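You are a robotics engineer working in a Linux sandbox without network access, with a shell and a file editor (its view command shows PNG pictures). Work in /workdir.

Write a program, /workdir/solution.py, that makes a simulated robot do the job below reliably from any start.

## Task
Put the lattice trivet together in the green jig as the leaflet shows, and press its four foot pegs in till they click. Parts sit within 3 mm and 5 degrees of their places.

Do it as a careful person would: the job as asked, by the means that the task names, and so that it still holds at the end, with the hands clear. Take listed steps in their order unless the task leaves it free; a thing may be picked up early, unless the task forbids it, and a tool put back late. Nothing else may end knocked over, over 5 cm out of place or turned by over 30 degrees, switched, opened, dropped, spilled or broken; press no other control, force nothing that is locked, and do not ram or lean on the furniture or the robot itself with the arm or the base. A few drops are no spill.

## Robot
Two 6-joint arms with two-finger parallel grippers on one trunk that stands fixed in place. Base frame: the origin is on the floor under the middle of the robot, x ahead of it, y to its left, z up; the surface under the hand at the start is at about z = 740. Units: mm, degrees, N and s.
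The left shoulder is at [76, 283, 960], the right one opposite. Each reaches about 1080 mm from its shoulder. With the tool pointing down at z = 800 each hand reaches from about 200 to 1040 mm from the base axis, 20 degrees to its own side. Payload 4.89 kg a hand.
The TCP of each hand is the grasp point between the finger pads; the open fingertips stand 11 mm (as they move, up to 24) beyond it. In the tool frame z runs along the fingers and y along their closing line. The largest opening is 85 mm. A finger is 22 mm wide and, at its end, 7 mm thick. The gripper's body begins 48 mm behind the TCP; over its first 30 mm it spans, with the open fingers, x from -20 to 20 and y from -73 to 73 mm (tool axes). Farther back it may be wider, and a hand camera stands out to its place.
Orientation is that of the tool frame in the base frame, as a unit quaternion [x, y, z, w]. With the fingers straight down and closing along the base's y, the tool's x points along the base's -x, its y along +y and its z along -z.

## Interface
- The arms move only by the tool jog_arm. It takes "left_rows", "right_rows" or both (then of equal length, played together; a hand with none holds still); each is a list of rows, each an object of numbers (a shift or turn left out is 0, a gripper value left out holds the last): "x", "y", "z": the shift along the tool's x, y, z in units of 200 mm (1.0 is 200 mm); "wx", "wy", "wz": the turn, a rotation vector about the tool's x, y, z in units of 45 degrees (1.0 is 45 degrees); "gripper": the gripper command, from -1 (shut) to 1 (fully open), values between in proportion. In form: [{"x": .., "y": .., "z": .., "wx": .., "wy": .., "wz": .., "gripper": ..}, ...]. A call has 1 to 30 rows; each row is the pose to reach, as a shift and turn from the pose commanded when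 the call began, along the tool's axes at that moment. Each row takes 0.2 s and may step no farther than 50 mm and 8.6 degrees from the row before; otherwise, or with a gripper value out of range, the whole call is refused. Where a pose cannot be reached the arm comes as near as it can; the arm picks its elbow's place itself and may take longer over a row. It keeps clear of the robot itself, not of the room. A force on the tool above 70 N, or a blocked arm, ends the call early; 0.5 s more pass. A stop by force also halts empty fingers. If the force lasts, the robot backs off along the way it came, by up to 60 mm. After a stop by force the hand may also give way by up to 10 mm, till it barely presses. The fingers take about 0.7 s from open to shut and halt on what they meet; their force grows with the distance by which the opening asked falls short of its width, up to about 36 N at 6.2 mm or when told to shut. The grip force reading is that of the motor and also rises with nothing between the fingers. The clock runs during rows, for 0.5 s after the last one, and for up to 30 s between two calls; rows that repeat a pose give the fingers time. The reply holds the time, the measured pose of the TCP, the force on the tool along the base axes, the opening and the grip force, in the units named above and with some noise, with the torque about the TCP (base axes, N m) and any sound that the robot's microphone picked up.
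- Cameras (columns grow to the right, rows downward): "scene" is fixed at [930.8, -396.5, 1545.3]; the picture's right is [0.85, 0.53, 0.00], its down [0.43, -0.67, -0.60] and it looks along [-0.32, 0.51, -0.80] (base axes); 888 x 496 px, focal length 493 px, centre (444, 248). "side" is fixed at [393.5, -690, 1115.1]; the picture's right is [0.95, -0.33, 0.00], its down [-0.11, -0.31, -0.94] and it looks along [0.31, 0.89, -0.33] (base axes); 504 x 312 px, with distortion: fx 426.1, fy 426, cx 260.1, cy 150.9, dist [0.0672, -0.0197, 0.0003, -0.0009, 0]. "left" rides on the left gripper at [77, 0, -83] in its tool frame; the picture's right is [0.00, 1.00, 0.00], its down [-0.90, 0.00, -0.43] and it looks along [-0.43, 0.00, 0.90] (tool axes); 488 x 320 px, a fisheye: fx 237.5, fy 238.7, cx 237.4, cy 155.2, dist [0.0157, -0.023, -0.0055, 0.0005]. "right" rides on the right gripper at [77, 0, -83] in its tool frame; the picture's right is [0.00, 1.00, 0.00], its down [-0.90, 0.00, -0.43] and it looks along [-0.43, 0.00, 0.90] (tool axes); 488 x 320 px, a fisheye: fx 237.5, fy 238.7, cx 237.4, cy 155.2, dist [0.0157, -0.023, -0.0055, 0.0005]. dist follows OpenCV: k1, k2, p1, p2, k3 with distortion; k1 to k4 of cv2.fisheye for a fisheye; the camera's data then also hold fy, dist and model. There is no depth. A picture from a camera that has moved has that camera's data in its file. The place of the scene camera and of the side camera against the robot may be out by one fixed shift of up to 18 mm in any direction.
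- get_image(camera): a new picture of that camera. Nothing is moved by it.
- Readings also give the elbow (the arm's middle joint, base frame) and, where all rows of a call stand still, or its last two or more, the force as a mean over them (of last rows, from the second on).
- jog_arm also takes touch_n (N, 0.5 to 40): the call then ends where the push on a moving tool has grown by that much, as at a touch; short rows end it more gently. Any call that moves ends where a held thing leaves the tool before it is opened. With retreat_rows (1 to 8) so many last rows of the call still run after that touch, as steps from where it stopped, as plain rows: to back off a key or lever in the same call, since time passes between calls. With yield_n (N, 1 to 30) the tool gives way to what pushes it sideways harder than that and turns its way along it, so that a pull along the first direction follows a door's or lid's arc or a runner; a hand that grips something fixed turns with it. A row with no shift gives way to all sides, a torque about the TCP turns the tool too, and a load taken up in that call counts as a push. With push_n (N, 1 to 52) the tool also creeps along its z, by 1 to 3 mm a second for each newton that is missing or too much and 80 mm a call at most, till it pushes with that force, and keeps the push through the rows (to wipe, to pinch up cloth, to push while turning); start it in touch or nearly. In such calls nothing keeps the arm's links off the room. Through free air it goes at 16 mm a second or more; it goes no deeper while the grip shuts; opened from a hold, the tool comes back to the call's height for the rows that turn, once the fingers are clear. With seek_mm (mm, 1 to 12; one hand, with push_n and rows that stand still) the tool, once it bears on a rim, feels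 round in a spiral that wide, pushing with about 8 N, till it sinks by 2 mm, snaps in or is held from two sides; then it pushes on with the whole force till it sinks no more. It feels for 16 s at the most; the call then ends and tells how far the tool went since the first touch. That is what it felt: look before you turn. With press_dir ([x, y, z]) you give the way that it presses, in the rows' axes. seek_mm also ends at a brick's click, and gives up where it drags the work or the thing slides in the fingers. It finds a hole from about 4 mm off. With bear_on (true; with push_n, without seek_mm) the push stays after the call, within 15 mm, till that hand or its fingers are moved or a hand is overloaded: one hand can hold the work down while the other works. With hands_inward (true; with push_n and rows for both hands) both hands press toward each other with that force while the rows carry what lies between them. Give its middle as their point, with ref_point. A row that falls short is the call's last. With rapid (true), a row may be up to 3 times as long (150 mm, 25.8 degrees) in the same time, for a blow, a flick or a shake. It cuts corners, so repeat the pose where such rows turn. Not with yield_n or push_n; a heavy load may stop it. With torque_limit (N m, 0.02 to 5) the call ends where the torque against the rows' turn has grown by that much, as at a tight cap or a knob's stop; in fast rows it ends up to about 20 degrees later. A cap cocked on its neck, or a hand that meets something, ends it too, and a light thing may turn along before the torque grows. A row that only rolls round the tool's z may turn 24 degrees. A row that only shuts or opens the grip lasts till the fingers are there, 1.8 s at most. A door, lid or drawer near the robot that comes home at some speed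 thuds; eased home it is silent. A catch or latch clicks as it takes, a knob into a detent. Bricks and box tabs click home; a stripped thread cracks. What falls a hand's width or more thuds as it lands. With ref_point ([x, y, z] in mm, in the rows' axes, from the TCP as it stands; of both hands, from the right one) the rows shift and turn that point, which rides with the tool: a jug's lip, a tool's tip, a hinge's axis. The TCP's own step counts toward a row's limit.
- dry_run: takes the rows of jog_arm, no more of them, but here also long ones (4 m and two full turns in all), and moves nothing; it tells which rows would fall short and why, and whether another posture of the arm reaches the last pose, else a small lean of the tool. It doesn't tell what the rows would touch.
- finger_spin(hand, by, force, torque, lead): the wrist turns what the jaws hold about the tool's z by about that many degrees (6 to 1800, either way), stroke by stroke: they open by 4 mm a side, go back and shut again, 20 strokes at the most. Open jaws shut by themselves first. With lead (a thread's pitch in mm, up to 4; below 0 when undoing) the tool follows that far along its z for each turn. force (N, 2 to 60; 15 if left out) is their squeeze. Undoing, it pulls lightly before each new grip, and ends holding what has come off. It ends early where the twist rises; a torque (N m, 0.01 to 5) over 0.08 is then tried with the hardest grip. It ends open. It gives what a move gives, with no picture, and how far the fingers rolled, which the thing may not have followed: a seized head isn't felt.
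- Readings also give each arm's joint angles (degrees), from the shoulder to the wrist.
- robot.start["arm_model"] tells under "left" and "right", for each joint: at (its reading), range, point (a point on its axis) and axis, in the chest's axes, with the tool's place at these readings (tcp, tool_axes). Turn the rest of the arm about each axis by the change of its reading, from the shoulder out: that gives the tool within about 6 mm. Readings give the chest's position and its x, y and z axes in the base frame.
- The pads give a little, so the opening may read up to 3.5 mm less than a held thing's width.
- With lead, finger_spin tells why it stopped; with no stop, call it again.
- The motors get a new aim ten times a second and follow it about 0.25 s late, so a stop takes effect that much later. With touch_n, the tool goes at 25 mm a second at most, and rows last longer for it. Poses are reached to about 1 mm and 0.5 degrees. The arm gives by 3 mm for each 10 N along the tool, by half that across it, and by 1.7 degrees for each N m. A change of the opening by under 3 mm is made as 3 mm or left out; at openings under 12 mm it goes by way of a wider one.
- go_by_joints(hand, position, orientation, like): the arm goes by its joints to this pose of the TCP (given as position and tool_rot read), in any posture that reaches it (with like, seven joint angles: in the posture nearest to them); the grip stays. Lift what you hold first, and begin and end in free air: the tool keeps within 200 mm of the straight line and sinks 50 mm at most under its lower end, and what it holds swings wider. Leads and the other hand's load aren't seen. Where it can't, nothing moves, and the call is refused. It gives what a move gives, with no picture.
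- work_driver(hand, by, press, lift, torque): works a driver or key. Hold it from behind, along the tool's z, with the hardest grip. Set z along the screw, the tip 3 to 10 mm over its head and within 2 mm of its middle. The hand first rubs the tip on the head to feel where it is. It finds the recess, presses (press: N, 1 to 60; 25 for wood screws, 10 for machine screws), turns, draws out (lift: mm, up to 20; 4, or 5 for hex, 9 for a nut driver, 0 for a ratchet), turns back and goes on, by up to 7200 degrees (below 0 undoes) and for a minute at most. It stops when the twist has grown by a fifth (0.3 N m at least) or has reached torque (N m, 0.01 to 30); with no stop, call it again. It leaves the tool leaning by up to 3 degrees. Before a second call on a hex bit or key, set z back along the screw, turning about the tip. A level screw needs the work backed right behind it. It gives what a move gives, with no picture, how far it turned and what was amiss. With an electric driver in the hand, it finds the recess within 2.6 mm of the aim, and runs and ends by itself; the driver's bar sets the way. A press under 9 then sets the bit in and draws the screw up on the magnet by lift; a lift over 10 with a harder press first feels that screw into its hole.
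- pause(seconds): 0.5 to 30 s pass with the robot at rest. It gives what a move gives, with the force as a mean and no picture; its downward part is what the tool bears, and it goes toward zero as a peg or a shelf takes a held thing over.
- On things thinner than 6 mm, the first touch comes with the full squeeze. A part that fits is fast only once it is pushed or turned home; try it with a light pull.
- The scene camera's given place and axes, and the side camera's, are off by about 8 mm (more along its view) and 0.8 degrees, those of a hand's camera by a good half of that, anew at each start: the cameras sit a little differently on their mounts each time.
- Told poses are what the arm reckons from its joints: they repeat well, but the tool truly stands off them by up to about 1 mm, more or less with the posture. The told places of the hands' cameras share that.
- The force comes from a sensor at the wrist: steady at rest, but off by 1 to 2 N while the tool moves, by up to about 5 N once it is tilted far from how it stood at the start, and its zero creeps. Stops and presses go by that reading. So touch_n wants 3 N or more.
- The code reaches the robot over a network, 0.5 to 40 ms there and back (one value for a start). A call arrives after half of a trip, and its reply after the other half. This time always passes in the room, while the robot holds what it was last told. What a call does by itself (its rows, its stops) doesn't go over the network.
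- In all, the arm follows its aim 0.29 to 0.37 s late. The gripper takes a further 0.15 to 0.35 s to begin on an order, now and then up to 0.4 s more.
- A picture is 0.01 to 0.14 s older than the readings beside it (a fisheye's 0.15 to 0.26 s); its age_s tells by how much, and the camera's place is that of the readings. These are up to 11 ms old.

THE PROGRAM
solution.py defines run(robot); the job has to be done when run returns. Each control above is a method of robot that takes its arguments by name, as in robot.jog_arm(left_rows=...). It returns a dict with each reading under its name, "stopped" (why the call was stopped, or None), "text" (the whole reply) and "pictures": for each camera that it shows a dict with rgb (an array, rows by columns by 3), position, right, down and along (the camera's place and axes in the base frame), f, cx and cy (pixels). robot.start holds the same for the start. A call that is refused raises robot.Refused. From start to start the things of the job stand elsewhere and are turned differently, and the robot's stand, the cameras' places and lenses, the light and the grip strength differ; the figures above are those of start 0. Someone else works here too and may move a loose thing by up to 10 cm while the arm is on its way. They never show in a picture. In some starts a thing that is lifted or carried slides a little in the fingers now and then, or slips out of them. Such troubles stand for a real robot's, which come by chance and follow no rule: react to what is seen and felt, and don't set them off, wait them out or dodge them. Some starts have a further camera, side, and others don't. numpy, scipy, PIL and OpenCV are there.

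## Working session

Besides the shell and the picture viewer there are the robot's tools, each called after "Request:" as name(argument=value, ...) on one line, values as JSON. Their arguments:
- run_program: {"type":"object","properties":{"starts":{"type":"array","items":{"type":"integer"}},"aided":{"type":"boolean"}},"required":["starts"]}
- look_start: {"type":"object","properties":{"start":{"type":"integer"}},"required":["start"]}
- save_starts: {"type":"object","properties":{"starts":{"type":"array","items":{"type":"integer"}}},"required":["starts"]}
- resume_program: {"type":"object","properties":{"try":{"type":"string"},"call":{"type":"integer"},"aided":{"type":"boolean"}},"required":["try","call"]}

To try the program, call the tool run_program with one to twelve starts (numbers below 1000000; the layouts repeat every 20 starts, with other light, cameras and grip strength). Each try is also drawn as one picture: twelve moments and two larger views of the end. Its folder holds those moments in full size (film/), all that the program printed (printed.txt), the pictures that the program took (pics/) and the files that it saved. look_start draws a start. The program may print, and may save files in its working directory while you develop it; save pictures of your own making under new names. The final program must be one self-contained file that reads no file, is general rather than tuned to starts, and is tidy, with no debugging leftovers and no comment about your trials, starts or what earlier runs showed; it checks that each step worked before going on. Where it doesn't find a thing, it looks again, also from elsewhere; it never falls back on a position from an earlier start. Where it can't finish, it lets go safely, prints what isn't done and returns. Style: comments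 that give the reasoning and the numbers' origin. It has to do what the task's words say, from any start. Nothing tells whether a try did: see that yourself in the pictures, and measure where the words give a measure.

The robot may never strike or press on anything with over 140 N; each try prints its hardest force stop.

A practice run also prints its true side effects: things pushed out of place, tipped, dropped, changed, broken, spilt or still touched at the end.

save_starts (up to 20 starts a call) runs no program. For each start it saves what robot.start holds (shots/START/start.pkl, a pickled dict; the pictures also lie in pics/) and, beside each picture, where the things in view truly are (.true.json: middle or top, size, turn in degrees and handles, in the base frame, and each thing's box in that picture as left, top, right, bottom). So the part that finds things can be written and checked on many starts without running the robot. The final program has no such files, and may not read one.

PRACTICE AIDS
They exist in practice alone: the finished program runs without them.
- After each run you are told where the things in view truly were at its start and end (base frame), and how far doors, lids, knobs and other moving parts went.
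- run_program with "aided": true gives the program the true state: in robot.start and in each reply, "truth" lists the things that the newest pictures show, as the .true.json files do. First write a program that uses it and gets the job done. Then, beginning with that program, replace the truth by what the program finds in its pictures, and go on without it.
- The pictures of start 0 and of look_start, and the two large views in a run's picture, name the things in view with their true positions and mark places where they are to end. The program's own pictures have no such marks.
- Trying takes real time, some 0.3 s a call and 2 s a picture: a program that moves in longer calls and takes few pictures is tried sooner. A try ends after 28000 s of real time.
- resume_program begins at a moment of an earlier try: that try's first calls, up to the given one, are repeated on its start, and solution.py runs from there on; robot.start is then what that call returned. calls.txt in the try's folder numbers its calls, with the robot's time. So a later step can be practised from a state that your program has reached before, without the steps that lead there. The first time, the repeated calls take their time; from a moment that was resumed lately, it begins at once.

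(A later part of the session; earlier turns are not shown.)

View /tmp/a.png

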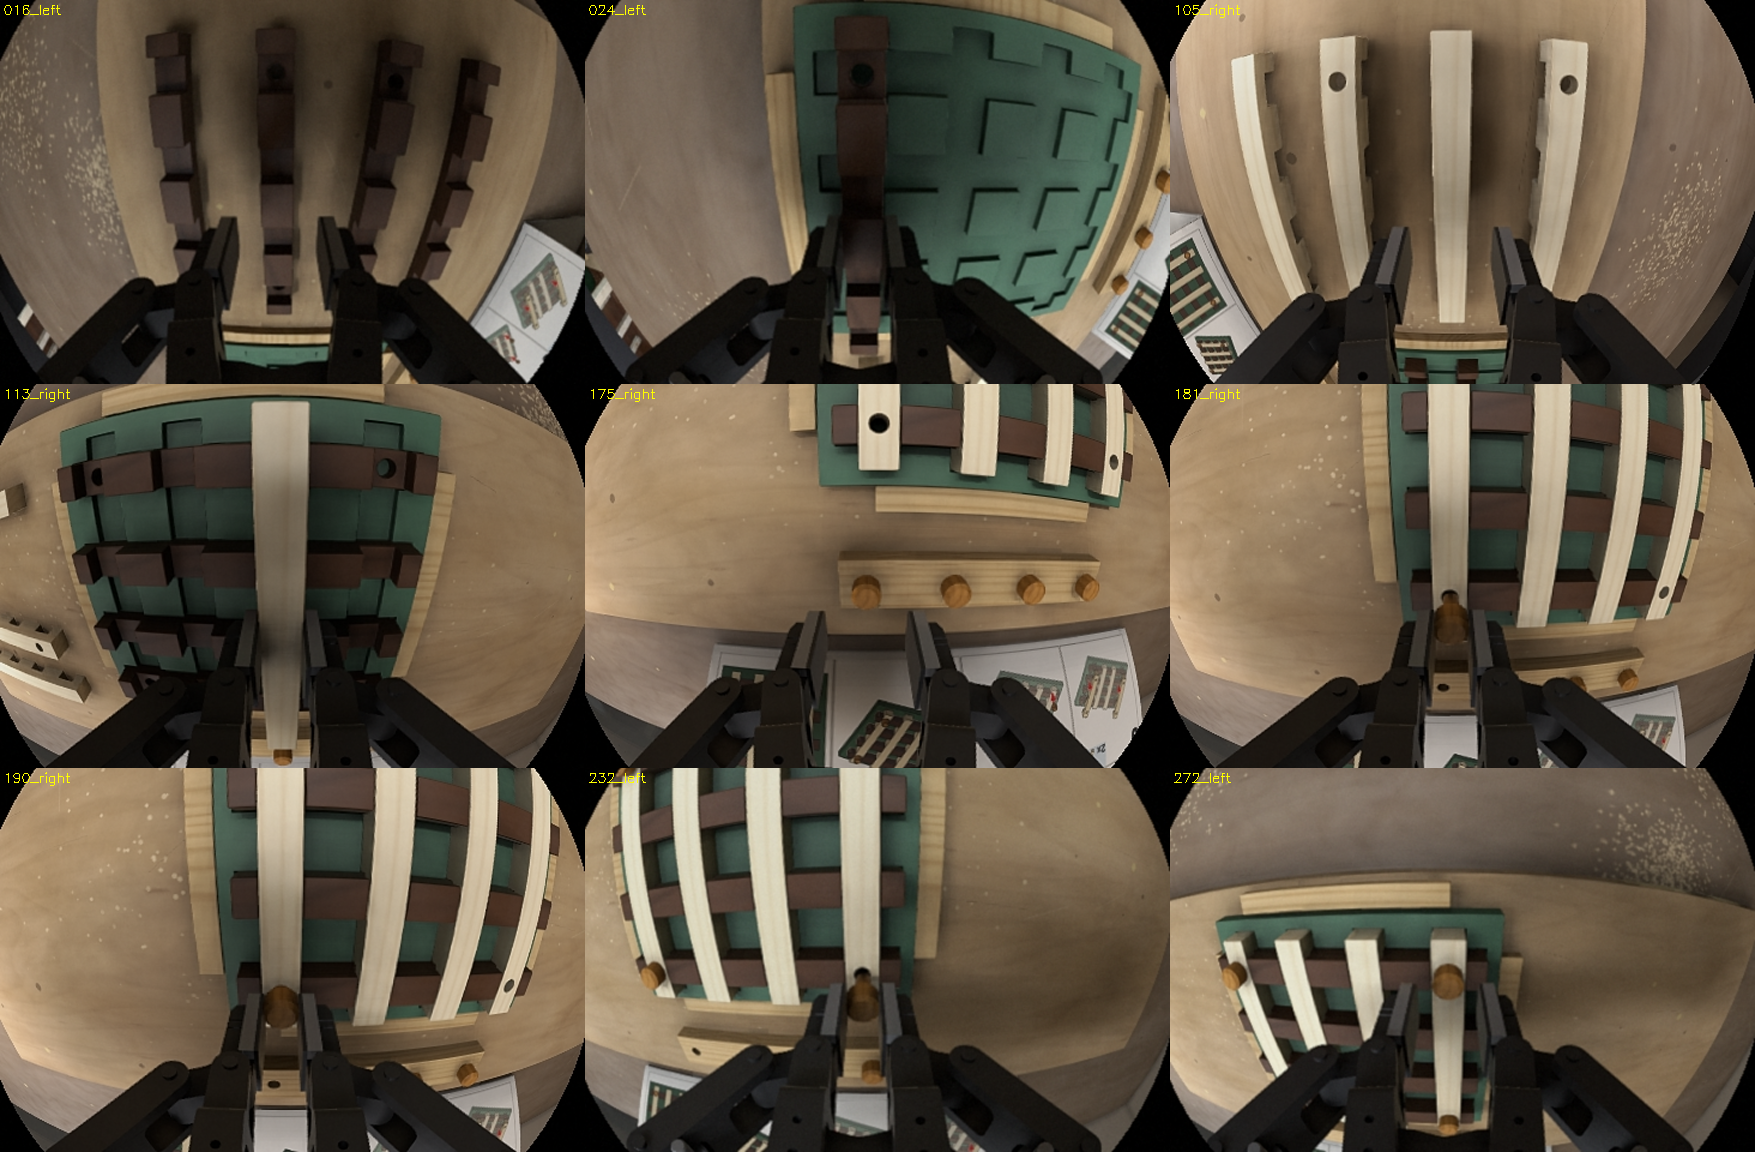

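Request:
run_program(starts=[21,22,23,24,25,26], aided=true)

```text
start 21: the program ran to its end; ended at 395 s after 239 calls; force stops 0; side effects: none; picture: runs/007_start21/film.png
truly, at the start (base frame, mm): drilled walnut slat middle [646.0, 265.0, 769.0], turned -88.0 degrees; drilled maple slat middle [702.0, -225.0, 769.0], turned -92.0 degrees; plain walnut slat middle [590.0, 265.0, 769.0], turned -89.0 degrees; plain maple slat middle [758.0, -225.0, 769.0], turned -91.0 degrees; plain walnut slat middle [758.0, 265.0, 769.0], turned -91.0 degrees; plain maple slat middle [646.0, -225.0, 769.0], turned -89.0 degrees; drilled walnut slat middle [702.0, 265.0, 769.0], turned -92.0 degrees; drilled maple slat middle [590.0, -225.0, 769.0], turned -88.0 degrees; foot peg middle [808.0, 95.0, 774.0], turned -90.0 degrees; foot peg middle [808.0, 45.0, 774.0], turned -90.0 degrees; foot peg middle [808.0, -5.0, 774.0], turned -90.0 degrees; foot peg middle [808.0, -55.0, 774.0], turned -90.0 degrees; trivet jig middle [653.0, 20.0, 766.0], turned -90.0 degrees; trivet kit board middle [695.0, 20.0, 757.0], turned -90.0 degrees
truly, at the end (base frame, mm): drilled walnut slat middle [585.0, 20.0, 777.0], turned -90.0 degrees; drilled maple slat middle [654.0, -49.0, 777.0], turned 180.0 degrees; plain walnut slat middle [631.0, 19.0, 777.0], turned -90.0 degrees; plain maple slat middle [654.0, -3.0, 777.0], turned 180.0 degrees; plain walnut slat middle [677.0, 20.0, 777.0], turned -90.0 degrees; plain maple slat middle [654.0, 43.0, 777.0], turned 180.0 degrees; drilled walnut slat middle [723.0, 19.0, 777.0], turned -90.0 degrees; drilled maple slat middle [654.0, 89.0, 777.0], turned 180.0 degrees; foot peg middle [585.0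, 89.0, 785.0], turned -90.0 degrees; foot peg middle [808.0, 45.0, 774.0], turned -90.0 degrees; foot peg middle [585.0, -49.0, 785.0], turned -90.0 degrees; foot peg middle [808.0, -54.0, 774.0], turned -90.0 degrees; oak drawer pull middle [405.0, -690.0, 754.0], turned 87.0 degrees; walnut candle block middle [485.0, -700.0, 754.0], turned 98.0 degrees; beech door wedge middle [570.0, -690.0, 754.0], turned 94.0 degrees
ld [-0.23  0.34 15.69] [-0.11 -0.   -0.  ] sup 0.28 0.00 bl 0.15 ([808.0, 95.0, 774.0], -90.0, 0) 0.0
         [-0.56 -0.71] [-0.87 -1.43] [-1.4   1.71] [-0.78 -0.55]
  push 10 dz -12.89 [-2.1  1.9  9.1] [] ['stopped', 'text', 'truth', 'pictures']
  push 15 dz -12.89 [-3.3  2.3 14.9] [] ['stopped', 'text', 'truth', 'pictures']
  push 20 dz -12.89 [-5.2  3.2 21.2] [] ['stopped', 'text', 'truth', 'pictures']
  push 25 dz -12.99 [-6.   3.5 24.8] [] ['stopped', 'text', 'truth', 'pictures']
  push 32 dz -12.89 [-7.6  4.2 31.1] [] ['stopped', 'text', 'truth', 'pictures']
   after [ 0.01  1.58  1.06 -0.03 -0.13  0.36] 0.19 ([808.0, 95.0, 774.0], -90.0, 0)
== foot peg (155, 75, 16)
found [809.65  94.1  788.01   0.    -0.02   0.  ] 0.59 ([808.0, 95.0, 774.0], -90.0, 0)
grip 16.0 27.8 [ 0.03 -0.7   9.41]
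    hover rel [-0.07 -2.86 15.97] [0.41 1.36 0.01] held [ 0.84 -1.35  9.2 ] [0.04 1.22 0.  ] sup 0.64 0.11 bl -0.05 ([582.0, 86.0, 802.0], -90.0, 1) 16.0
         [-1.34 -0.29] [-1.47 -0.96] [-1.79  1.49] [-1.18 -0.12]
0 touch dz 15.70 [ 0.59 -0.69 15.7 ] stopped in row 6 (left hand): the force on the tool changed by as much
   press dz 15.60 [-0.7  0.1  6.2] [0.03 0.07 0.  ] 
    end rel [-2.38 -1.03 15.11] [0.23 1.21 0.04] held [ 2.75 -1.27  9.41] [0.01 1.43 0.  ] sup 0.65 0.16 bl 0.00 ([582.0, 89.0, 802.0], -90.0, 1) 16.0
         [-1.27 -0.26] [-1.39 -0.98] [-1.61  1.05] [-1.07 -0.13]
    hover rel [-1.2   0.01 19.18] [0.38 2.08 0.03] held [ 3.91 -0.66  9.53] [0.01 2.1  0.  ] sup 0.61 0.35 bl 0.01 ([585.0, 89.0, 806.0], -90.0, 1) 16.0
         [-1.36 -0.15] [-1.45 -1.09] [-1.77  0.77] [-1.12 -0.05]
1 touch dz 9.60 [ 0.27 -0.36  9.6 ] stopped in row 11 (left hand): the force on the tool changed by as muc
   press dz 6.60 [0.  0.1 1.9] [ 0.01 -0.06  0.01] 
    end rel [-2.03 -0.51  7.39] [0.35 1.11 0.01] held [ 5.63 -0.8   9.88] [0.01 1.   0.  ] sup 0.66 0.44 bl 0.07 ([586.0, 89.0, 793.0], -90.0, 2) 16.0
         [-1.14 -0.18] [-1.36 -1.15] [-1.47  0.96] [-1.17 -0.04]
  push 10 dz 3.70 [-2.   2.4  8.5] [] ['stopped', 'text', 'truth', 'pictures']
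  push 15 dz 1.70 [ 0.4  0.3 11.7] [] ['stopped', 'text', 'truth', 'pictures']
  push 20 dz -6.30 [-1.6  1.9 13.1] ['heard: snap'] ['stopped', 'text', 'heard', 'truth', 'pictures']
  push 25 dz -6.40 [-1.9  1.  24.9] [] ['stopped', 'text', 'truth', 'pictures']
  push 32 dz -6.50 [-4.3  4.4 32. ] [] ['stopped', 'text', 'truth', 'pictures']
   after [-2.11 -0.42 -0.12 -0.06  0.45 -0.04] 0.40 ([585.0, 89.0, 785.0], -90.0, 0)

start 22: the program ran to its end; ended at 547 s after 354 calls; force stops 0; side effects: none; picture: runs/007_start22/film.png
truly, at the start (base frame, mm): drilled walnut slat middle [646.0, 315.0, 769.0], turned -88.0 degrees; drilled maple slat middle [702.0, -175.0, 769.0], turned -92.0 degrees; plain walnut slat middle [590.0, 315.0, 769.0], turned -89.0 degrees; plain maple slat middle [758.0, -175.0, 769.0], turned -91.0 degrees; plain walnut slat middle [758.0, 315.0, 769.0], turned -91.0 degrees; plain maple slat middle [646.0, -175.0, 769.0], turned -89.0 degrees; drilled walnut slat middle [702.0, 315.0, 769.0], turned -92.0 degrees; drilled maple slat middle [590.0, -175.0, 769.0], turned -88.0 degrees; foot peg middle [808.0, 145.0, 774.0], turned -90.0 degrees; foot peg middle [808.0, 95.0, 774.0], turned -90.0 degrees; foot peg middle [808.0, 45.0, 774.0], turned -90.0 degrees; foot peg middle [808.0, -5.0, 774.0], turned -90.0 degrees; trivet jig middle [653.0, 70.0, 766.0], turned -90.0 degrees; trivet kit board middle [695.0, 70.0, 757.0], turned -90.0 degrees
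truly, at the end (base frame, mm): drilled walnut slat middle [584.0, 69.0, 777.0], turned -90.0 degrees; drilled maple slat middle [653.0, 4.0, 782.0], turned -179.0 degrees; plain walnut slat middle [630.0, 69.0, 777.0], turned -90.0 degrees; plain maple slat middle [653.0, 50.0, 782.0], turned -179.0 degrees; plain walnut slat middle [676.0, 70.0, 777.0], turned -90.0 degrees; plain maple slat middle [653.0, 96.0, 782.0], turned -179.0 degrees; drilled walnut slat middle [722.0, 70.0, 777.0], turned -90.0 degrees; drilled maple slat middle [652.0, 138.0, 777.0], turned -180.0 degrees; foot peg middle [583.0, 138.0, 789.0], turned -90.0 degrees; foot peg middle [721.0, 139.0, 785.0], turned -89.0 degrees; foot peg middle [598.0, -21.0, 787.0], turned 71.0 degrees; foot peg middle [797.0, -103.0, 768.0], turned 134.0 degrees; oak drawer pull middle [405.0, -640.0, 754.0], turned 87.0 degrees; walnut candle block middle [485.0, -650.0, 754.0], turned 98.0 degrees; beech door wedge middle [570.0, -640.0, 754.0], turned 94.0 degrees; trivet jig middle [653.0, 70.0, 766.0], turned -90.0 degrees
.11 -0.08  0.07] 0.66 ([723.0, 140.0, 785.0], -90.0, 1)
== foot peg (155, 75, 16)
found [807.02 144.87 787.94   0.01  -0.02   0.  ] 0.67 ([808.0, 145.0, 774.0], -90.0, 0)
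grip 16.1 41.3 [ 0.2  -0.81 10.38]
    hover rel [ 2.24  0.44 16.89] [ 1.2   0.8  -0.07] held [-0.03 -0.06 10.75] [-0.14  0.73 -0.12] sup 0.81 0.47 bl -0.00 ([586.0, 142.0, 802.0], -90.0, 1) 16.1
         [1.74 1.9 ] [ 1.7 -0.6] [ 0.31 -2.06] [2.28 2.77]
0 touch dz 16.77 [ 0.68  0.66 16.77] stopped in row 7 (left hand): the force on the tool changed by as much
   press dz 16.67 [0.  1.2 6.2] [ 0.08  0.03 -0.01] 
    end rel [ 1.07 -3.38 16.91] [ 1.56 -0.12  0.09] held [-0.34 -0.07 10.92] [-0.11  0.15 -0.11] sup 0.79 0.49 bl -0.01 ([585.0, 138.0, 802.0], -90.0, 1) 16.1
         [ 1.72 -0.09] [ 1.59 -0.6 ] [-0.04 -1.7 ] [2.25 2.57]
    hover rel [ 0.75 -1.49 18.17] [1.44 0.07 0.07] held [-1.26 -0.24 12.02] [-0.07  0.27 -0.11] sup 0.79 0.55 bl 0.08 ([583.0, 140.0, 804.0], -90.0, 1) 16.1
         [ 1.55 -0.52] [ 1.44 -0.67] [ 0.2  -1.86] [2.17 2.48]
1 touch dz 13.38 [ 0.12  0.15 13.38] stopped in row 8 (left hand): the force on the tool changed by as much
   press dz 11.68 [-2.4  3.   2.8] [ 0.   -0.08  0.  ] 
    end rel [ 0.54 -3.09 11.5 ] [ 1.66  0.29 -0.01] held [-1.21 -0.21 12.07] [-0.08  0.38 -0.11] sup 0.73 0.57 bl -0.00 ([583.0, 138.0, 797.0], -90.0, 1) 16.1
         [ 1.5  -0.79] [ 1.29 -0.86] [ 0.37 -1.64] [2.14 2.34]
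    hover rel [ 1.33 -1.69 18.15] [ 1.27 -0.33 -0.02] held [-1.63 -0.05 12.6 ] [-0.03 -0.07 -0.11] sup 0.82 0.62 bl 0.08 ([583.0, 140.0, 805.0], -90.0, 1) 16.1
         [ 1.35 -0.93] [ 1.13 -0.91] [ 0.55 -2.01] [2.09 1.95]
2 touch dz 8.27 [0.3  0.13 8.27] stopped in row 12 (left hand): the force on the tool changed by as muc
   press dz 6.97 [-0.4  0.4  2.9] [-0.03 -0.1   0.01] 
    end rel [ 0.59 -2.35  7.33] [ 1.36  0.24 -0.11] held [-1.12 -0.34 12.31] [-0.03 -0.08 -0.11] sup 0.83 0.59 bl -0.04 ([583.0, 138.0, 794.0], -90.0, 0) 16.1
         [ 1.34 -0.39] [ 1.04 -0.68] [ 0.37 -1.69] [2.05 2.08]
  push 10 dz 2.67 [-0.2  0.   8.8] [] ['stopped', 'text', 'truth', 'pictures']
  push 15 dz 0.87 [ 0.7  1.5 14.2] [] ['stopped', 'text', 'truth', 'pictures']
  push 20 dz 0.87 [-1.8  2.5 22.5] [] ['stopped', 'text', 'truth', 'pictures']
  push 25 dz 0.77 [-3.   2.7 26.7] [] ['stopped', 'text', 'truth', 'pictures']
  push 32 dz 0.77 [-3.   3.  30.5] [] ['stopped', 'text', 'truth', 'pictures']
   after [ 0.73 -0.8   0.69 -0.01 -0.32  0.02] 0.24 ([583.0, 138.0, 789.0], -90.0, 0)

start 23: the program ran to its end; ended at 397 s after 234 calls; force stops 0; side effects: none; picture: runs/007_start23/film.png
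truly, at the start (base frame, mm): drilled walnut slat middle [696.0, 265.0, 769.0], turned -88.0 degrees; drilled maple slat middle [752.0, -225.0, 769.0], turned -92.0 degrees; plain walnut slat middle [640.0, 265.0, 769.0], turned -89.0 degrees; plain maple slat middle [808.0, -225.0, 769.0], turned -91.0 degrees; plain walnut slat middle [808.0, 265.0, 769.0], turned -91.0 degrees; plain maple slat middle [696.0, -225.0, 769.0], turned -89.0 degrees; drilled walnut slat middle [752.0, 265.0, 769.0], turned -92.0 degrees; drilled maple slat middle [640.0, -225.0, 769.0], turned -88.0 degrees; foot peg middle [858.0, 95.0, 774.0], turned -90.0 degrees; foot peg middle [858.0, 45.0, 774.0], turned -90.0 degrees; foot peg middle [858.0, -5.0, 774.0], turned -90.0 degrees; foot peg middle [858.0, -55.0, 774.0], turned -90.0 degrees; trivet jig middle [703.0, 20.0, 766.0], turned -90.0 degrees; trivet kit board middle [745.0, 20.0, 757.0], turned -90.0 degrees
truly, at the end (base frame, mm): drilled walnut slat middle [635.0, 21.0, 777.0], turned -90.0 degrees; drilled maple slat middle [704.0, -48.0, 777.0], turned 180.0 degrees; plain walnut slat middle [681.0, 21.0, 777.0], turned -90.0 degrees; plain maple slat middle [808.0, -225.0, 769.0], turned -90.0 degrees; plain walnut slat middle [727.0, 21.0, 777.0], turned -90.0 degrees; plain maple slat middle [704.0, 44.0, 777.0], turned 180.0 degrees; drilled walnut slat middle [773.0, 21.0, 777.0], turned -90.0 degrees; drilled maple slat middle [705.0, 90.0, 777.0], turned 180.0 degrees; foot peg middle [636.0, 91.0, 789.0], turned -89.0 degrees; foot peg middle [858.0, 45.0, 774.0], turned -90.0 degrees; foot peg middle [635.0, -48.0, 785.0], turned -90.0 degrees; foot peg middle [858.0, -55.0, 774.0], turned -90.0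 degrees; oak drawer pull middle [455.0, -690.0, 754.0], turned 87.0 degrees; walnut candle block middle [535.0, -700.0, 754.0], turned 98.0 degrees; beech door wedge middle [620.0, -690.0, 754.0], turned 94.0 degrees
.76] [ 0.16 -0.21 -0.44] held [ 0.06  0.51 14.72] [-0.11 -0.11  0.  ] sup 0.19 0.00 bl 0.15 ([858.0, 95.0, 774.0], -90.0, 0) 0.0
         [-0.15 -0.66] [-0.45 -2.3 ] [-0.62  2.09] [-0.74 -0.04]
  push 10 dz -12.75 [-2.8  0.9 10.8] [] ['stopped', 'text', 'truth', 'pictures']
  push 15 dz -12.75 [-3.6  1.4 14.7] [] ['stopped', 'text', 'truth', 'pictures']
  push 20 dz -12.75 [-5.1  1.9 20.2] [] ['stopped', 'text', 'truth', 'pictures']
  push 25 dz -12.75 [-5.4  0.3 24. ] [] ['stopped', 'text', 'truth', 'pictures']
  push 32 dz -12.85 [-7.5  1.  31.6] [] ['stopped', 'text', 'truth', 'pictures']
   after [ 1.51  3.15 -0.56  0.07  0.22  0.08] 0.20 ([858.0, 95.0, 774.0], -90.0, 0)
== foot peg (155, 75, 16)
found [858.82  94.47 787.97   0.    -0.02   0.  ] 0.67 ([858.0, 95.0, 774.0], -90.0, 0)
grip 16.0 23.9 [-0.24  0.09  8.21]
    hover rel [-1.35 -1.04 16.65] [ 0.72 -0.49  0.31] held [0.7  0.6  8.34] [-0.1  -0.37  0.  ] sup 0.40 0.13 bl 0.00 ([631.0, 84.0, 803.0], -90.0, 0) 16.0
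         [0.94 2.31] [1.05 0.8 ] [-0.66  5.21] [0.8  2.55]
0 touch dz 15.86 [ 0.7  -0.59 15.86] stopped in row 8 (left hand): the force on the tool changed by as much
   press dz 15.76 [-0.8 -1.8  5.9] [0.02 0.03 0.  ] 
    end rel [-1.73  2.22 16.33] [0.36 1.02 0.05] held [1.99 0.1  8.29] [-0.06  1.17 -0.  ] sup 0.35 0.14 bl -0.06 ([632.0, 89.0, 802.0], -90.0, 1) 16.0
         [0.29 2.36] [1.06 0.52] [-0.65  4.52] [0.74 2.57]
    hover rel [-1.06 -2.22 19.23] [0.55 1.92 0.07] held [ 3.52 -0.18  8.28] [-0.02  1.9  -0.  ] sup 0.47 0.27 bl -0.03 ([635.0, 87.0, 804.0], -90.0, 1) 16.0
         [-0.39  3.62] [ 1.05 -0.23] [-0.42  2.95] [0.64 2.59]
1 touch dz 5.86 [-0.28 -0.41  5.86] stopped in row 15 (left hand): the force on the tool changed by as muc
   press dz 5.86 [-0.8  0.6  3.7] [0.   0.01 0.01] 
    end rel [-0.67  1.02  8.2 ] [0.52 2.92 0.05] held [ 4.71 -0.25  7.53] [ 0.02  2.83 -0.  ] sup 0.45 0.40 bl -0.14 ([636.0, 91.0, 791.0], -90.0, 3) 16.0
         [-0.25  3.21] [ 1.05 -1.17] [-0.31  2.16] [0.63 2.75]
  push 10 dz 5.26 [-2.9 -1.4  8.8] [] ['stopped', 'text', 'truth', 'pictures']
  push 15 dz 3.86 [-1.7 -0.7 13.8] [] ['stopped', 'text', 'truth', 'pictures']
  push 20 dz -3.64 [-1.4 -0.8 14.3] [] ['stopped', 'text', 'truth', 'pictures']
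  push 25 dz -6.24 [-3.4  0.5 25.2] [] ['stopped', 'text', 'truth', 'pictures']
  push 32 dz -6.24 [-4.9  1.1 32.1] [] ['stopped', 'text', 'truth', 'pictures']
   after [ 0.93  0.44 -1.44  0.02  0.68 -0.  ] 0.60 ([636.0, 91.0, 789.0], -89.0, 1)

start 24: the program ran to its end; ended at 546 s after 364 calls; force stops 0; side effects: none; picture: runs/007_start24/film.png
truly, at the start (base frame, mm): drilled walnut slat middle [596.0, 265.0, 769.0], turned -88.0 degrees; drilled maple slat middle [652.0, -225.0, 769.0], turned -92.0 degrees; plain walnut slat middle [540.0, 265.0, 769.0], turned -89.0 degrees; plain maple slat middle [708.0, -225.0, 769.0], turned -91.0 degrees; plain walnut slat middle [708.0, 265.0, 769.0], turned -91.0 degrees; plain maple slat middle [596.0, -225.0, 769.0], turned -89.0 degrees; drilled walnut slat middle [652.0, 265.0, 769.0], turned -92.0 degrees; drilled maple slat middle [540.0, -225.0, 769.0], turned -88.0 degrees; foot peg middle [758.0, 95.0, 774.0], turned -90.0 degrees; foot peg middle [758.0, 45.0, 774.0], turned -90.0 degrees; foot peg middle [758.0, -5.0, 774.0], turned -90.0 degrees; foot peg middle [758.0, -55.0, 774.0], turned -90.0 degrees; trivet jig middle [603.0, 20.0, 766.0], turned -90.0 degrees; trivet kit board middle [645.0, 20.0, 757.0], turned -90.0 degrees
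truly, at the end (base frame, mm): drilled walnut slat middle [547.0, 86.0, 778.0], turned -91.0 degrees; drilled maple slat middle [606.0, -50.0, 769.0], turned 180.0 degrees; plain walnut slat middle [593.0, 86.0, 778.0], turned -91.0 degrees; plain maple slat middle [615.0, 62.0, 784.0], turned 179.0 degrees; plain walnut slat middle [639.0, 85.0, 778.0], turned -91.0 degrees; plain maple slat middle [615.0, 111.0, 788.0], turned 179.0 degrees; drilled walnut slat middle [685.0, 115.0, 781.0], turned -91.0 degrees; drilled maple slat middle [544.0, 142.0, 799.0], turned 60.0 degrees; foot peg middle [532.0, 80.0, 787.0], turned -22.0 degrees; foot peg middle [674.0, 86.0, 784.0], turned -11.0 degrees; foot peg middle [402.0, -54.0, 747.0], turned 28.0 degrees; foot peg middle [675.0, -50.0, 777.0], turned 3.0 degrees; walnut candle block middle [435.0, -700.0, 754.0], turned 98.0 degrees; oak drawer pull middle [355.0, -690.0, 754.0], turned 87.0 degrees; beech door wedge middle [520.0, -690.0, 754.0], turned 94.0 degrees; trivet jig middle [616.0, 85.0, 766.0], turned -91.0 degrees
-1.5  -3.54 18.83] [-0.4  -0.28 -0.22] held [ 0.93 -0.83 10.12] [ 0.24 -0.06  0.13] sup 0.08 0.31 bl -0.00 ([533.0, 85.0, 806.0], -13.0, 1) 15.6
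         [-4.11 -0.6 ] [-2.09 -0.81] [-1.98 -2.06] [1.63 0.43]
    hover rel [-0.5  -0.15 20.73] [-0.52 -0.2  -0.38] held [ 0.92 -0.93 10.18] [ 0.25 -0.22  0.13] sup 0.23 0.30 bl 0.00 ([535.0, 88.0, 808.0], -13.0, 1) 15.6
         [-4.23 -0.47] [-2.11 -0.75] [-1.92 -2.09] [1.97 0.33]
2 touch dz 19.43 [ 0.26  0.32 19.43] stopped in row 6 (left hand): the force on the tool changed by as much
   press dz 19.23 [ 0.1 -1.7  4.5] [ 0.04  0.   -0.02] 
    end rel [-2.05 -3.08 19.42] [-0.09 -0.38  0.36] held [ 1.09 -0.79 10.18] [0.25 0.02 0.13] sup 0.09 0.35 bl -0.01 ([533.0, 86.0, 807.0], -13.0, 0) 15.6
         [-4.33 -0.72] [-2.1  -1.33] [-1.95 -2.  ] [2.01 0.34]
    hover rel [-0.79  0.54 21.18] [-0.22  0.04  0.65] held [ 1.14 -0.84 10.31] [0.25 0.18 0.14] sup 0.12 0.36 bl -0.02 ([535.0, 89.0, 808.0], -13.0, 0) 15.6
         [-4.49 -0.56] [-2.1  -1.35] [-1.91 -1.96] [2.35 0.34]
3 touch dz 19.69 [ 0.65  0.54 19.69] stopped in row 6 (left hand): the force on the tool changed by as much
   press dz 19.59 [ 0.1 -1.5  4.4] [ 0.07 -0.02 -0.01] 
    end rel [-0.4  -2.33 19.68] [-0.23 -0.27 -0.13] held [ 0.91 -1.07 10.34] [0.26 0.07 0.13] sup 0.21 0.34 bl 0.00 ([535.0, 86.0, 807.0], -13.0, 0) 15.6
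         [-4.21 -0.68] [-2.01 -1.55] [-1.92 -1.94] [2.75 0.37]
    hover rel [-0.6  -0.72 21.21] [-0.26  0.05  0.14] held [ 0.93 -0.79 10.33] [0.26 0.25 0.14] sup 0.18 0.30 bl -0.02 ([535.0, 89.0, 808.0], -13.0, 1) 15.6
         [-3.93 -1.06] [-1.99 -2.08] [-1.88 -1.87] [2.96 0.46]
4 touch dz 20.21 [ 0.38  0.29 20.21] stopped in row 6 (left hand): the force on the tool changed by as much
   press dz 20.01 [ 0.1 -2.2  5.2] [-0.01  0.07 -0.01] 
    end rel [-0.64 -1.78 20.09] [-0.84 -0.17 -0.09] held [ 0.97 -0.99 10.41] [0.28 0.03 0.13] sup 0.19 0.31 bl 0.02 ([535.0, 87.0, 807.0], -13.0, 1) 15.6
         [-3.92 -0.67] [-2.02 -1.65] [-1.78 -1.9 ] [3.06 0.49]
  push 10 dz 19.51 [-0.3 -2.7  9.5] [] ['stopped', 'text', 'truth', 'pictures']
  push 15 dz 18.81 [-1.2 -6.3 16.4] [] ['stopped', 'text', 'truth', 'pictures']
  push 20 dz 18.31 [-2.8 -5.8 21. ] [] ['stopped', 'text', 'truth', 'pictures']
  push 25 dz 18.11 [-2.3 -3.3 25.2] [] ['stopped', 'text', 'truth', 'pictures']
  push 32 dz 18.01 [-4.6 -4.8 32.3] [] ['stopped', 'text', 'truth', 'pictures']
   after [-1.61 -0.91 -0.95 -0.01 -0.06  0.36] 0.19 ([532.0, 80.0, 787.0], -22.0, 16)

start 25: the program ran to its end; ended at 408 s after 254 calls; force stops 0; side effects: none; picture: runs/007_start25/film.png
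truly, at the start (base frame, mm): drilled walnut slat middle [646.0, 315.0, 769.0], turned -88.0 degrees; drilled maple slat middle [702.0, -175.0, 769.0], turned -92.0 degrees; plain walnut slat middle [590.0, 315.0, 769.0], turned -89.0 degrees; plain maple slat middle [758.0, -175.0, 769.0], turned -91.0 degrees; plain walnut slat middle [758.0, 315.0, 769.0], turned -91.0 degrees; plain maple slat middle [646.0, -175.0, 769.0], turned -89.0 degrees; drilled walnut slat middle [702.0, 315.0, 769.0], turned -92.0 degrees; drilled maple slat middle [590.0, -175.0, 769.0], turned -88.0 degrees; foot peg middle [808.0, 145.0, 774.0], turned -90.0 degrees; foot peg middle [808.0, 95.0, 774.0], turned -90.0 degrees; foot peg middle [808.0, 45.0, 774.0], turned -90.0 degrees; foot peg middle [808.0, -5.0, 774.0], turned -90.0 degrees; trivet jig middle [653.0, 70.0, 766.0], turned -90.0 degrees; trivet kit board middle [695.0, 70.0, 757.0], turned -90.0 degrees; trivet leaflet middle [973.0, 76.0, 873.0], turned -89.0 degrees
truly, at the end (base frame, mm): drilled walnut slat middle [585.0, 69.0, 777.0], turned -90.0 degrees; drilled maple slat middle [654.0, 1.0, 777.0], turned -180.0 degrees; plain walnut slat middle [631.0, 69.0, 777.0], turned -90.0 degrees; plain maple slat middle [654.0, 47.0, 777.0], turned -180.0 degrees; plain walnut slat middle [677.0, 69.0, 777.0], turned -90.0 degrees; plain maple slat middle [654.0, 93.0, 777.0], turned -180.0 degrees; drilled walnut slat middle [723.0, 70.0, 777.0], turned -90.0 degrees; drilled maple slat middle [654.0, 139.0, 777.0], turned -180.0 degrees; foot peg middle [585.0, 138.0, 789.0], turned -90.0 degrees; foot peg middle [808.0, 95.0, 774.0], turned -90.0 degrees; foot peg middle [585.0, 0.0, 785.0], turned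 -61.0 degrees; foot peg middle [808.0, -5.0, 774.0], turned -90.0 degrees; oak drawer pull middle [405.0, -640.0, 754.0], turned 87.0 degrees; walnut candle block middle [485.0, -650.0, 754.0], turned 98.0 degrees; beech door wedge middle [570.0, -640.0, 754.0], turned 94.0 degrees; trivet jig middle [654.0, 70.0, 766.0], turned -90.0 degrees
es']
   after [-0.48 -0.56 -2.42 -0.04  1.01 -0.04] 0.71 ([584.0, 1.0, 785.0], -61.0, 0)
== foot peg (155, 25, 16)
found [808.64  96.25 787.99   0.     0.01  -0.  ] 0.76 ([808.0, 95.0, 774.0], -90.0, 0)
grip 0.0 14.3 [-0.47 -0.08 15.88]
    hover rel [-0.52  0.18 19.86] [ 0.5  -0.11  0.33] held [-0.47 -0.08 15.88] [ 0.11  0.23 -0.11] sup 0.66 0.00 bl 0.14 ([808.0, 145.0, 774.0], -90.0, 0) 0.0
         [-1.02  0.07] [-1.19 -2.5 ] [-0.51 -1.2 ] [-1.18 -1.34]
0 touch dz -3.25 [ 0.27 -0.97 -3.25] None
   press dz -6.45 [0.8 0.6 0.3] [-0.11  0.1  -0.02] 
    end rel [ 1.55 -1.72 -5.2 ] [ 0.5  -0.12 -0.11] held [-0.47 -0.08 15.88] [ 0.11  0.23 -0.11] sup 0.30 0.00 bl 0.14 ([808.0, 145.0, 774.0], -90.0, 0) 0.0
         [-0.99  1.17] [-1.24 -3.32] [-0.51 -1.35] [-1.31 -1.45]
  push 10 dz -11.35 [-2.7  0.2  9.1] [] ['stopped', 'text', 'truth', 'pictures']
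  push 15 dz -11.35 [-4.2  1.1 14.7] [] ['stopped', 'text', 'truth', 'pictures']
  push 20 dz -11.35 [-3.5 -0.9 20.9] [] ['stopped', 'text', 'truth', 'pictures']
  push 25 dz -11.35 [-4.7 -0.3 24.6] [] ['stopped', 'text', 'truth', 'pictures']
  push 32 dz -11.45 [-6.5  0.5 33.2] [] ['stopped', 'text', 'truth', 'pictures']
   after [ 0.65  0.49  1.01  0.01 -0.   -0.43] 0.15 ([808.0, 145.0, 774.0], -90.0, 0)
== foot peg (155, 75, 16)
found [808.6  146.03 787.97  -0.    -0.03   0.  ] 0.65 ([808.0, 145.0, 774.0], -90.0, 0)
grip 16.0 23.3 [0.68 0.33 8.67]
    hover rel [-1.77  0.76 16.5 ] [ 0.5   1.76 -0.43] held [1.9  0.44 8.46] [0.02 1.87 0.  ] sup 0.77 0.34 bl -0.07 ([583.0, 140.0, 802.0], -91.0, 1) 16.0
         [-1.5   2.41] [-1.71 -2.65] [-0.94 -0.12] [-1.94 -0.72]
0 touch dz 9.61 [-0.09  0.06  9.61] stopped in row 10 (left hand): the force on the tool changed by as muc
   press dz 7.81 [-0.1  0.5  1.2] [ 0.01 -0.03 -0.02] 
    end rel [-1.51 -0.41  7.39] [ 0.47  2.8  -0.03] held [3.17 0.74 8.51] [0.01 3.04 0.  ] sup 0.75 0.27 bl -0.02 ([585.0, 139.0, 793.0], -90.0, 2) 16.0
         [-1.69  2.68] [-1.67 -2.73] [-1.12 -0.03] [-1.83 -0.71]
  push 10 dz 4.51 [-1.   0.9  8.6] [] ['stopped', 'text', 'truth', 'pictures']
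  push 15 dz 0.81 [-0.3  0.1 12.3] [] ['stopped', 'text', 'truth', 'pictures']
  push 20 dz -2.39 [-1.   1.7 18.6] [] ['stopped', 'text', 'truth', 'pictures']
  push 25 dz -2.39 [-2.5  2.2 25.8] [] ['stopped', 'text', 'truth', 'pictures']
  push 32 dz -2.49 [-4.3  2.9 32.8] [] ['stopped', 'text', 'truth', 'pictures']
   after [ 0.04 -0.55 -0.65 -0.04  0.99 -0.01] 0.66 ([585.0, 138.0, 789.0], -90.0, 1)

start 26: the program ran to its end; ended at 429 s after 280 calls; force stops 0; side effects: none; picture: runs/007_start26/film.png
truly, at the start (base frame, mm): drilled walnut slat middle [646.0, 265.0, 769.0], turned -88.0 degrees; drilled maple slat middle [702.0, -225.0, 769.0], turned -92.0 degrees; plain walnut slat middle [590.0, 265.0, 769.0], turned -89.0 degrees; plain maple slat middle [758.0, -225.0, 769.0], turned -91.0 degrees; plain walnut slat middle [758.0, 265.0, 769.0], turned -91.0 degrees; plain maple slat middle [646.0, -225.0, 769.0], turned -89.0 degrees; drilled walnut slat middle [702.0, 265.0, 769.0], turned -92.0 degrees; drilled maple slat middle [590.0, -225.0, 769.0], turned -88.0 degrees; foot peg middle [808.0, 95.0, 774.0], turned -90.0 degrees; foot peg middle [808.0, 45.0, 774.0], turned -90.0 degrees; foot peg middle [808.0, -5.0, 774.0], turned -90.0 degrees; foot peg middle [808.0, -55.0, 774.0], turned -90.0 degrees; trivet jig middle [653.0, 20.0, 766.0], turned -90.0 degrees; trivet kit board middle [695.0, 20.0, 757.0], turned -90.0 degrees
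truly, at the end (base frame, mm): drilled walnut slat middle [585.0, 18.0, 778.0], turned -90.0 degrees; drilled maple slat middle [654.0, -50.0, 777.0], turned -180.0 degrees; plain walnut slat middle [631.0, 18.0, 777.0], turned -90.0 degrees; plain maple slat middle [710.0, -122.0, 769.0], turned -162.0 degrees; plain walnut slat middle [677.0, 19.0, 777.0], turned -90.0 degrees; plain maple slat middle [654.0, 42.0, 777.0], turned -180.0 degrees; drilled walnut slat middle [723.0, 19.0, 777.0], turned -90.0 degrees; drilled maple slat middle [562.0, 84.0, 784.0], turned -180.0 degrees; foot peg middle [574.0, 230.0, 768.0], turned 102.0 degrees; foot peg middle [808.0, 45.0, 774.0], turned -90.0 degrees; foot peg middle [585.0, -51.0, 785.0], turned -90.0 degrees; foot peg middle [808.0, -55.0, 774.0], turned -90.0 degrees; oak drawer pull middle [405.0, -690.0, 754.0], turned 87.0 degrees; walnut candle block middle [485.0, -700.0, 754.0], turned 98.0 degrees; beech door wedge middle [570.0, -690.0, 754.0], turned 94.0 degrees
.27] [ 0.06 -2.66  0.02] held [6.4  0.37 9.42] [-0.05 -2.84  0.  ] sup 0.67 0.51 bl -0.06 ([591.0, 91.0, 803.0], -89.0, 31) 16.1
         [-0.57 -0.45] [-1.3  -5.04] [ 0.96 -3.34] [-0.9 -0.8]
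    hover rel [-1.89 -0.14 19.29] [-0.03 -3.22 -0.02] held [7.08 0.07 8.69] [-0.08 -3.54  0.  ] sup 0.56 0.55 bl -0.05 ([592.0, 93.0, 804.0], -89.0, 31) 16.1
         [-0.51 -1.25] [-1.26 -5.  ] [ 1.02 -3.26] [-0.77 -0.75]
2 touch dz 18.33 [ 0.11  0.43 18.33] stopped in row 6 (left hand): the force on the tool changed by as much
   press dz 17.93 [-1.6  3.2  5.6] [ 0.09 -0.02  0.03] 
    end rel [-0.86 -1.61 18.99] [ 0.44 -4.13  0.1 ] held [7.69 0.42 7.84] [-0.11 -4.36  0.  ] sup 0.58 0.58 bl -0.06 ([594.0, 91.0, 802.0], -89.0, 31) 16.1
         [-0.6  -2.86] [-1.28 -5.14] [ 0.87 -3.16] [-0.68 -0.76]
    hover rel [-1.82  0.16 19.12] [ 0.09 -4.23 -0.06] held [7.6  0.47 7.41] [-0.12 -4.59 -0.  ] sup 0.65 0.59 bl -0.03 ([593.0, 92.0, 802.0], -89.0, 31) 16.1
         [-0.55 -2.62] [-1.29 -5.1 ] [ 0.87 -3.16] [-0.67 -0.61]
3 touch dz 19.29 [-0.28  1.81 19.29] stopped in row 4 (left hand): the force on the tool changed by as much
   press dz 19.09 [-1.7  3.1  5.8] [ 0.1  -0.03  0.03] 
    end rel [-1.51 -1.18 19.3 ] [ 0.59 -4.93  0.2 ] held [7.79 0.5  6.9 ] [-0.13 -5.15 -0.  ] sup 0.64 0.52 bl -0.03 ([594.0, 92.0, 802.0], -89.0, 31) 16.1
         [-0.64 -2.88] [-1.23 -4.96] [ 0.82 -3.15] [-0.67 -0.59]
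    hover rel [-2.89 -0.17 19.65] [ 0.31 -3.24  0.05] held [8.66 0.72 6.41] [-0.18 -3.47 -0.  ] sup 0.59 0.55 bl -0.07 ([593.0, 92.0, 801.0], -89.0, 31) 16.1
         [-0.52 -3.  ] [-1.21 -4.81] [ 0.99 -2.95] [-0.68 -0.58]
4 touch dz 19.59 [-1.34  1.7  19.59] stopped in row 4 (left hand): the force on the tool changed by as much
   press dz 19.09 [-1.6  3.1  5.9] [0.15 0.04 0.04] 
    end rel [-1.27 -0.93 19.39] [ 0.71 -3.19  0.25] held [8.97 0.63 6.05] [-0.22 -3.53 -0.01] sup 0.54 0.57 bl -0.04 ([595.0, 92.0, 801.0], -89.0, 31) 16.1
         [-0.52 -3.25] [-1.3  -4.61] [ 1.03 -2.99] [-0.66 -0.63]
  push 10 dz 18.79 [-1.3  6.3  8.7] [] ['stopped', 'text', 'truth', 'pictures']
  push 15 dz 16.29 [-2.1  8.  12.5] [] ['stopped', 'text', 'truth', 'pictures']
  push 20 dz 11.19 [-7.5 10.9 17. ] [] ['stopped', 'text', 'truth', 'pictures']
  push 25 dz 10.99 [-6.9 12.3 24.1] [] ['stopped', 'text', 'truth', 'pictures']
  push 32 dz 10.79 [-9.3 14.  33.1] [] ['stopped', 'text', 'truth', 'pictures']
   after [-2.33  0.07 -1.    0.04  0.09  0.32] 0.00 ([574.0, 230.0, 768.0], 102.0, 90)
```

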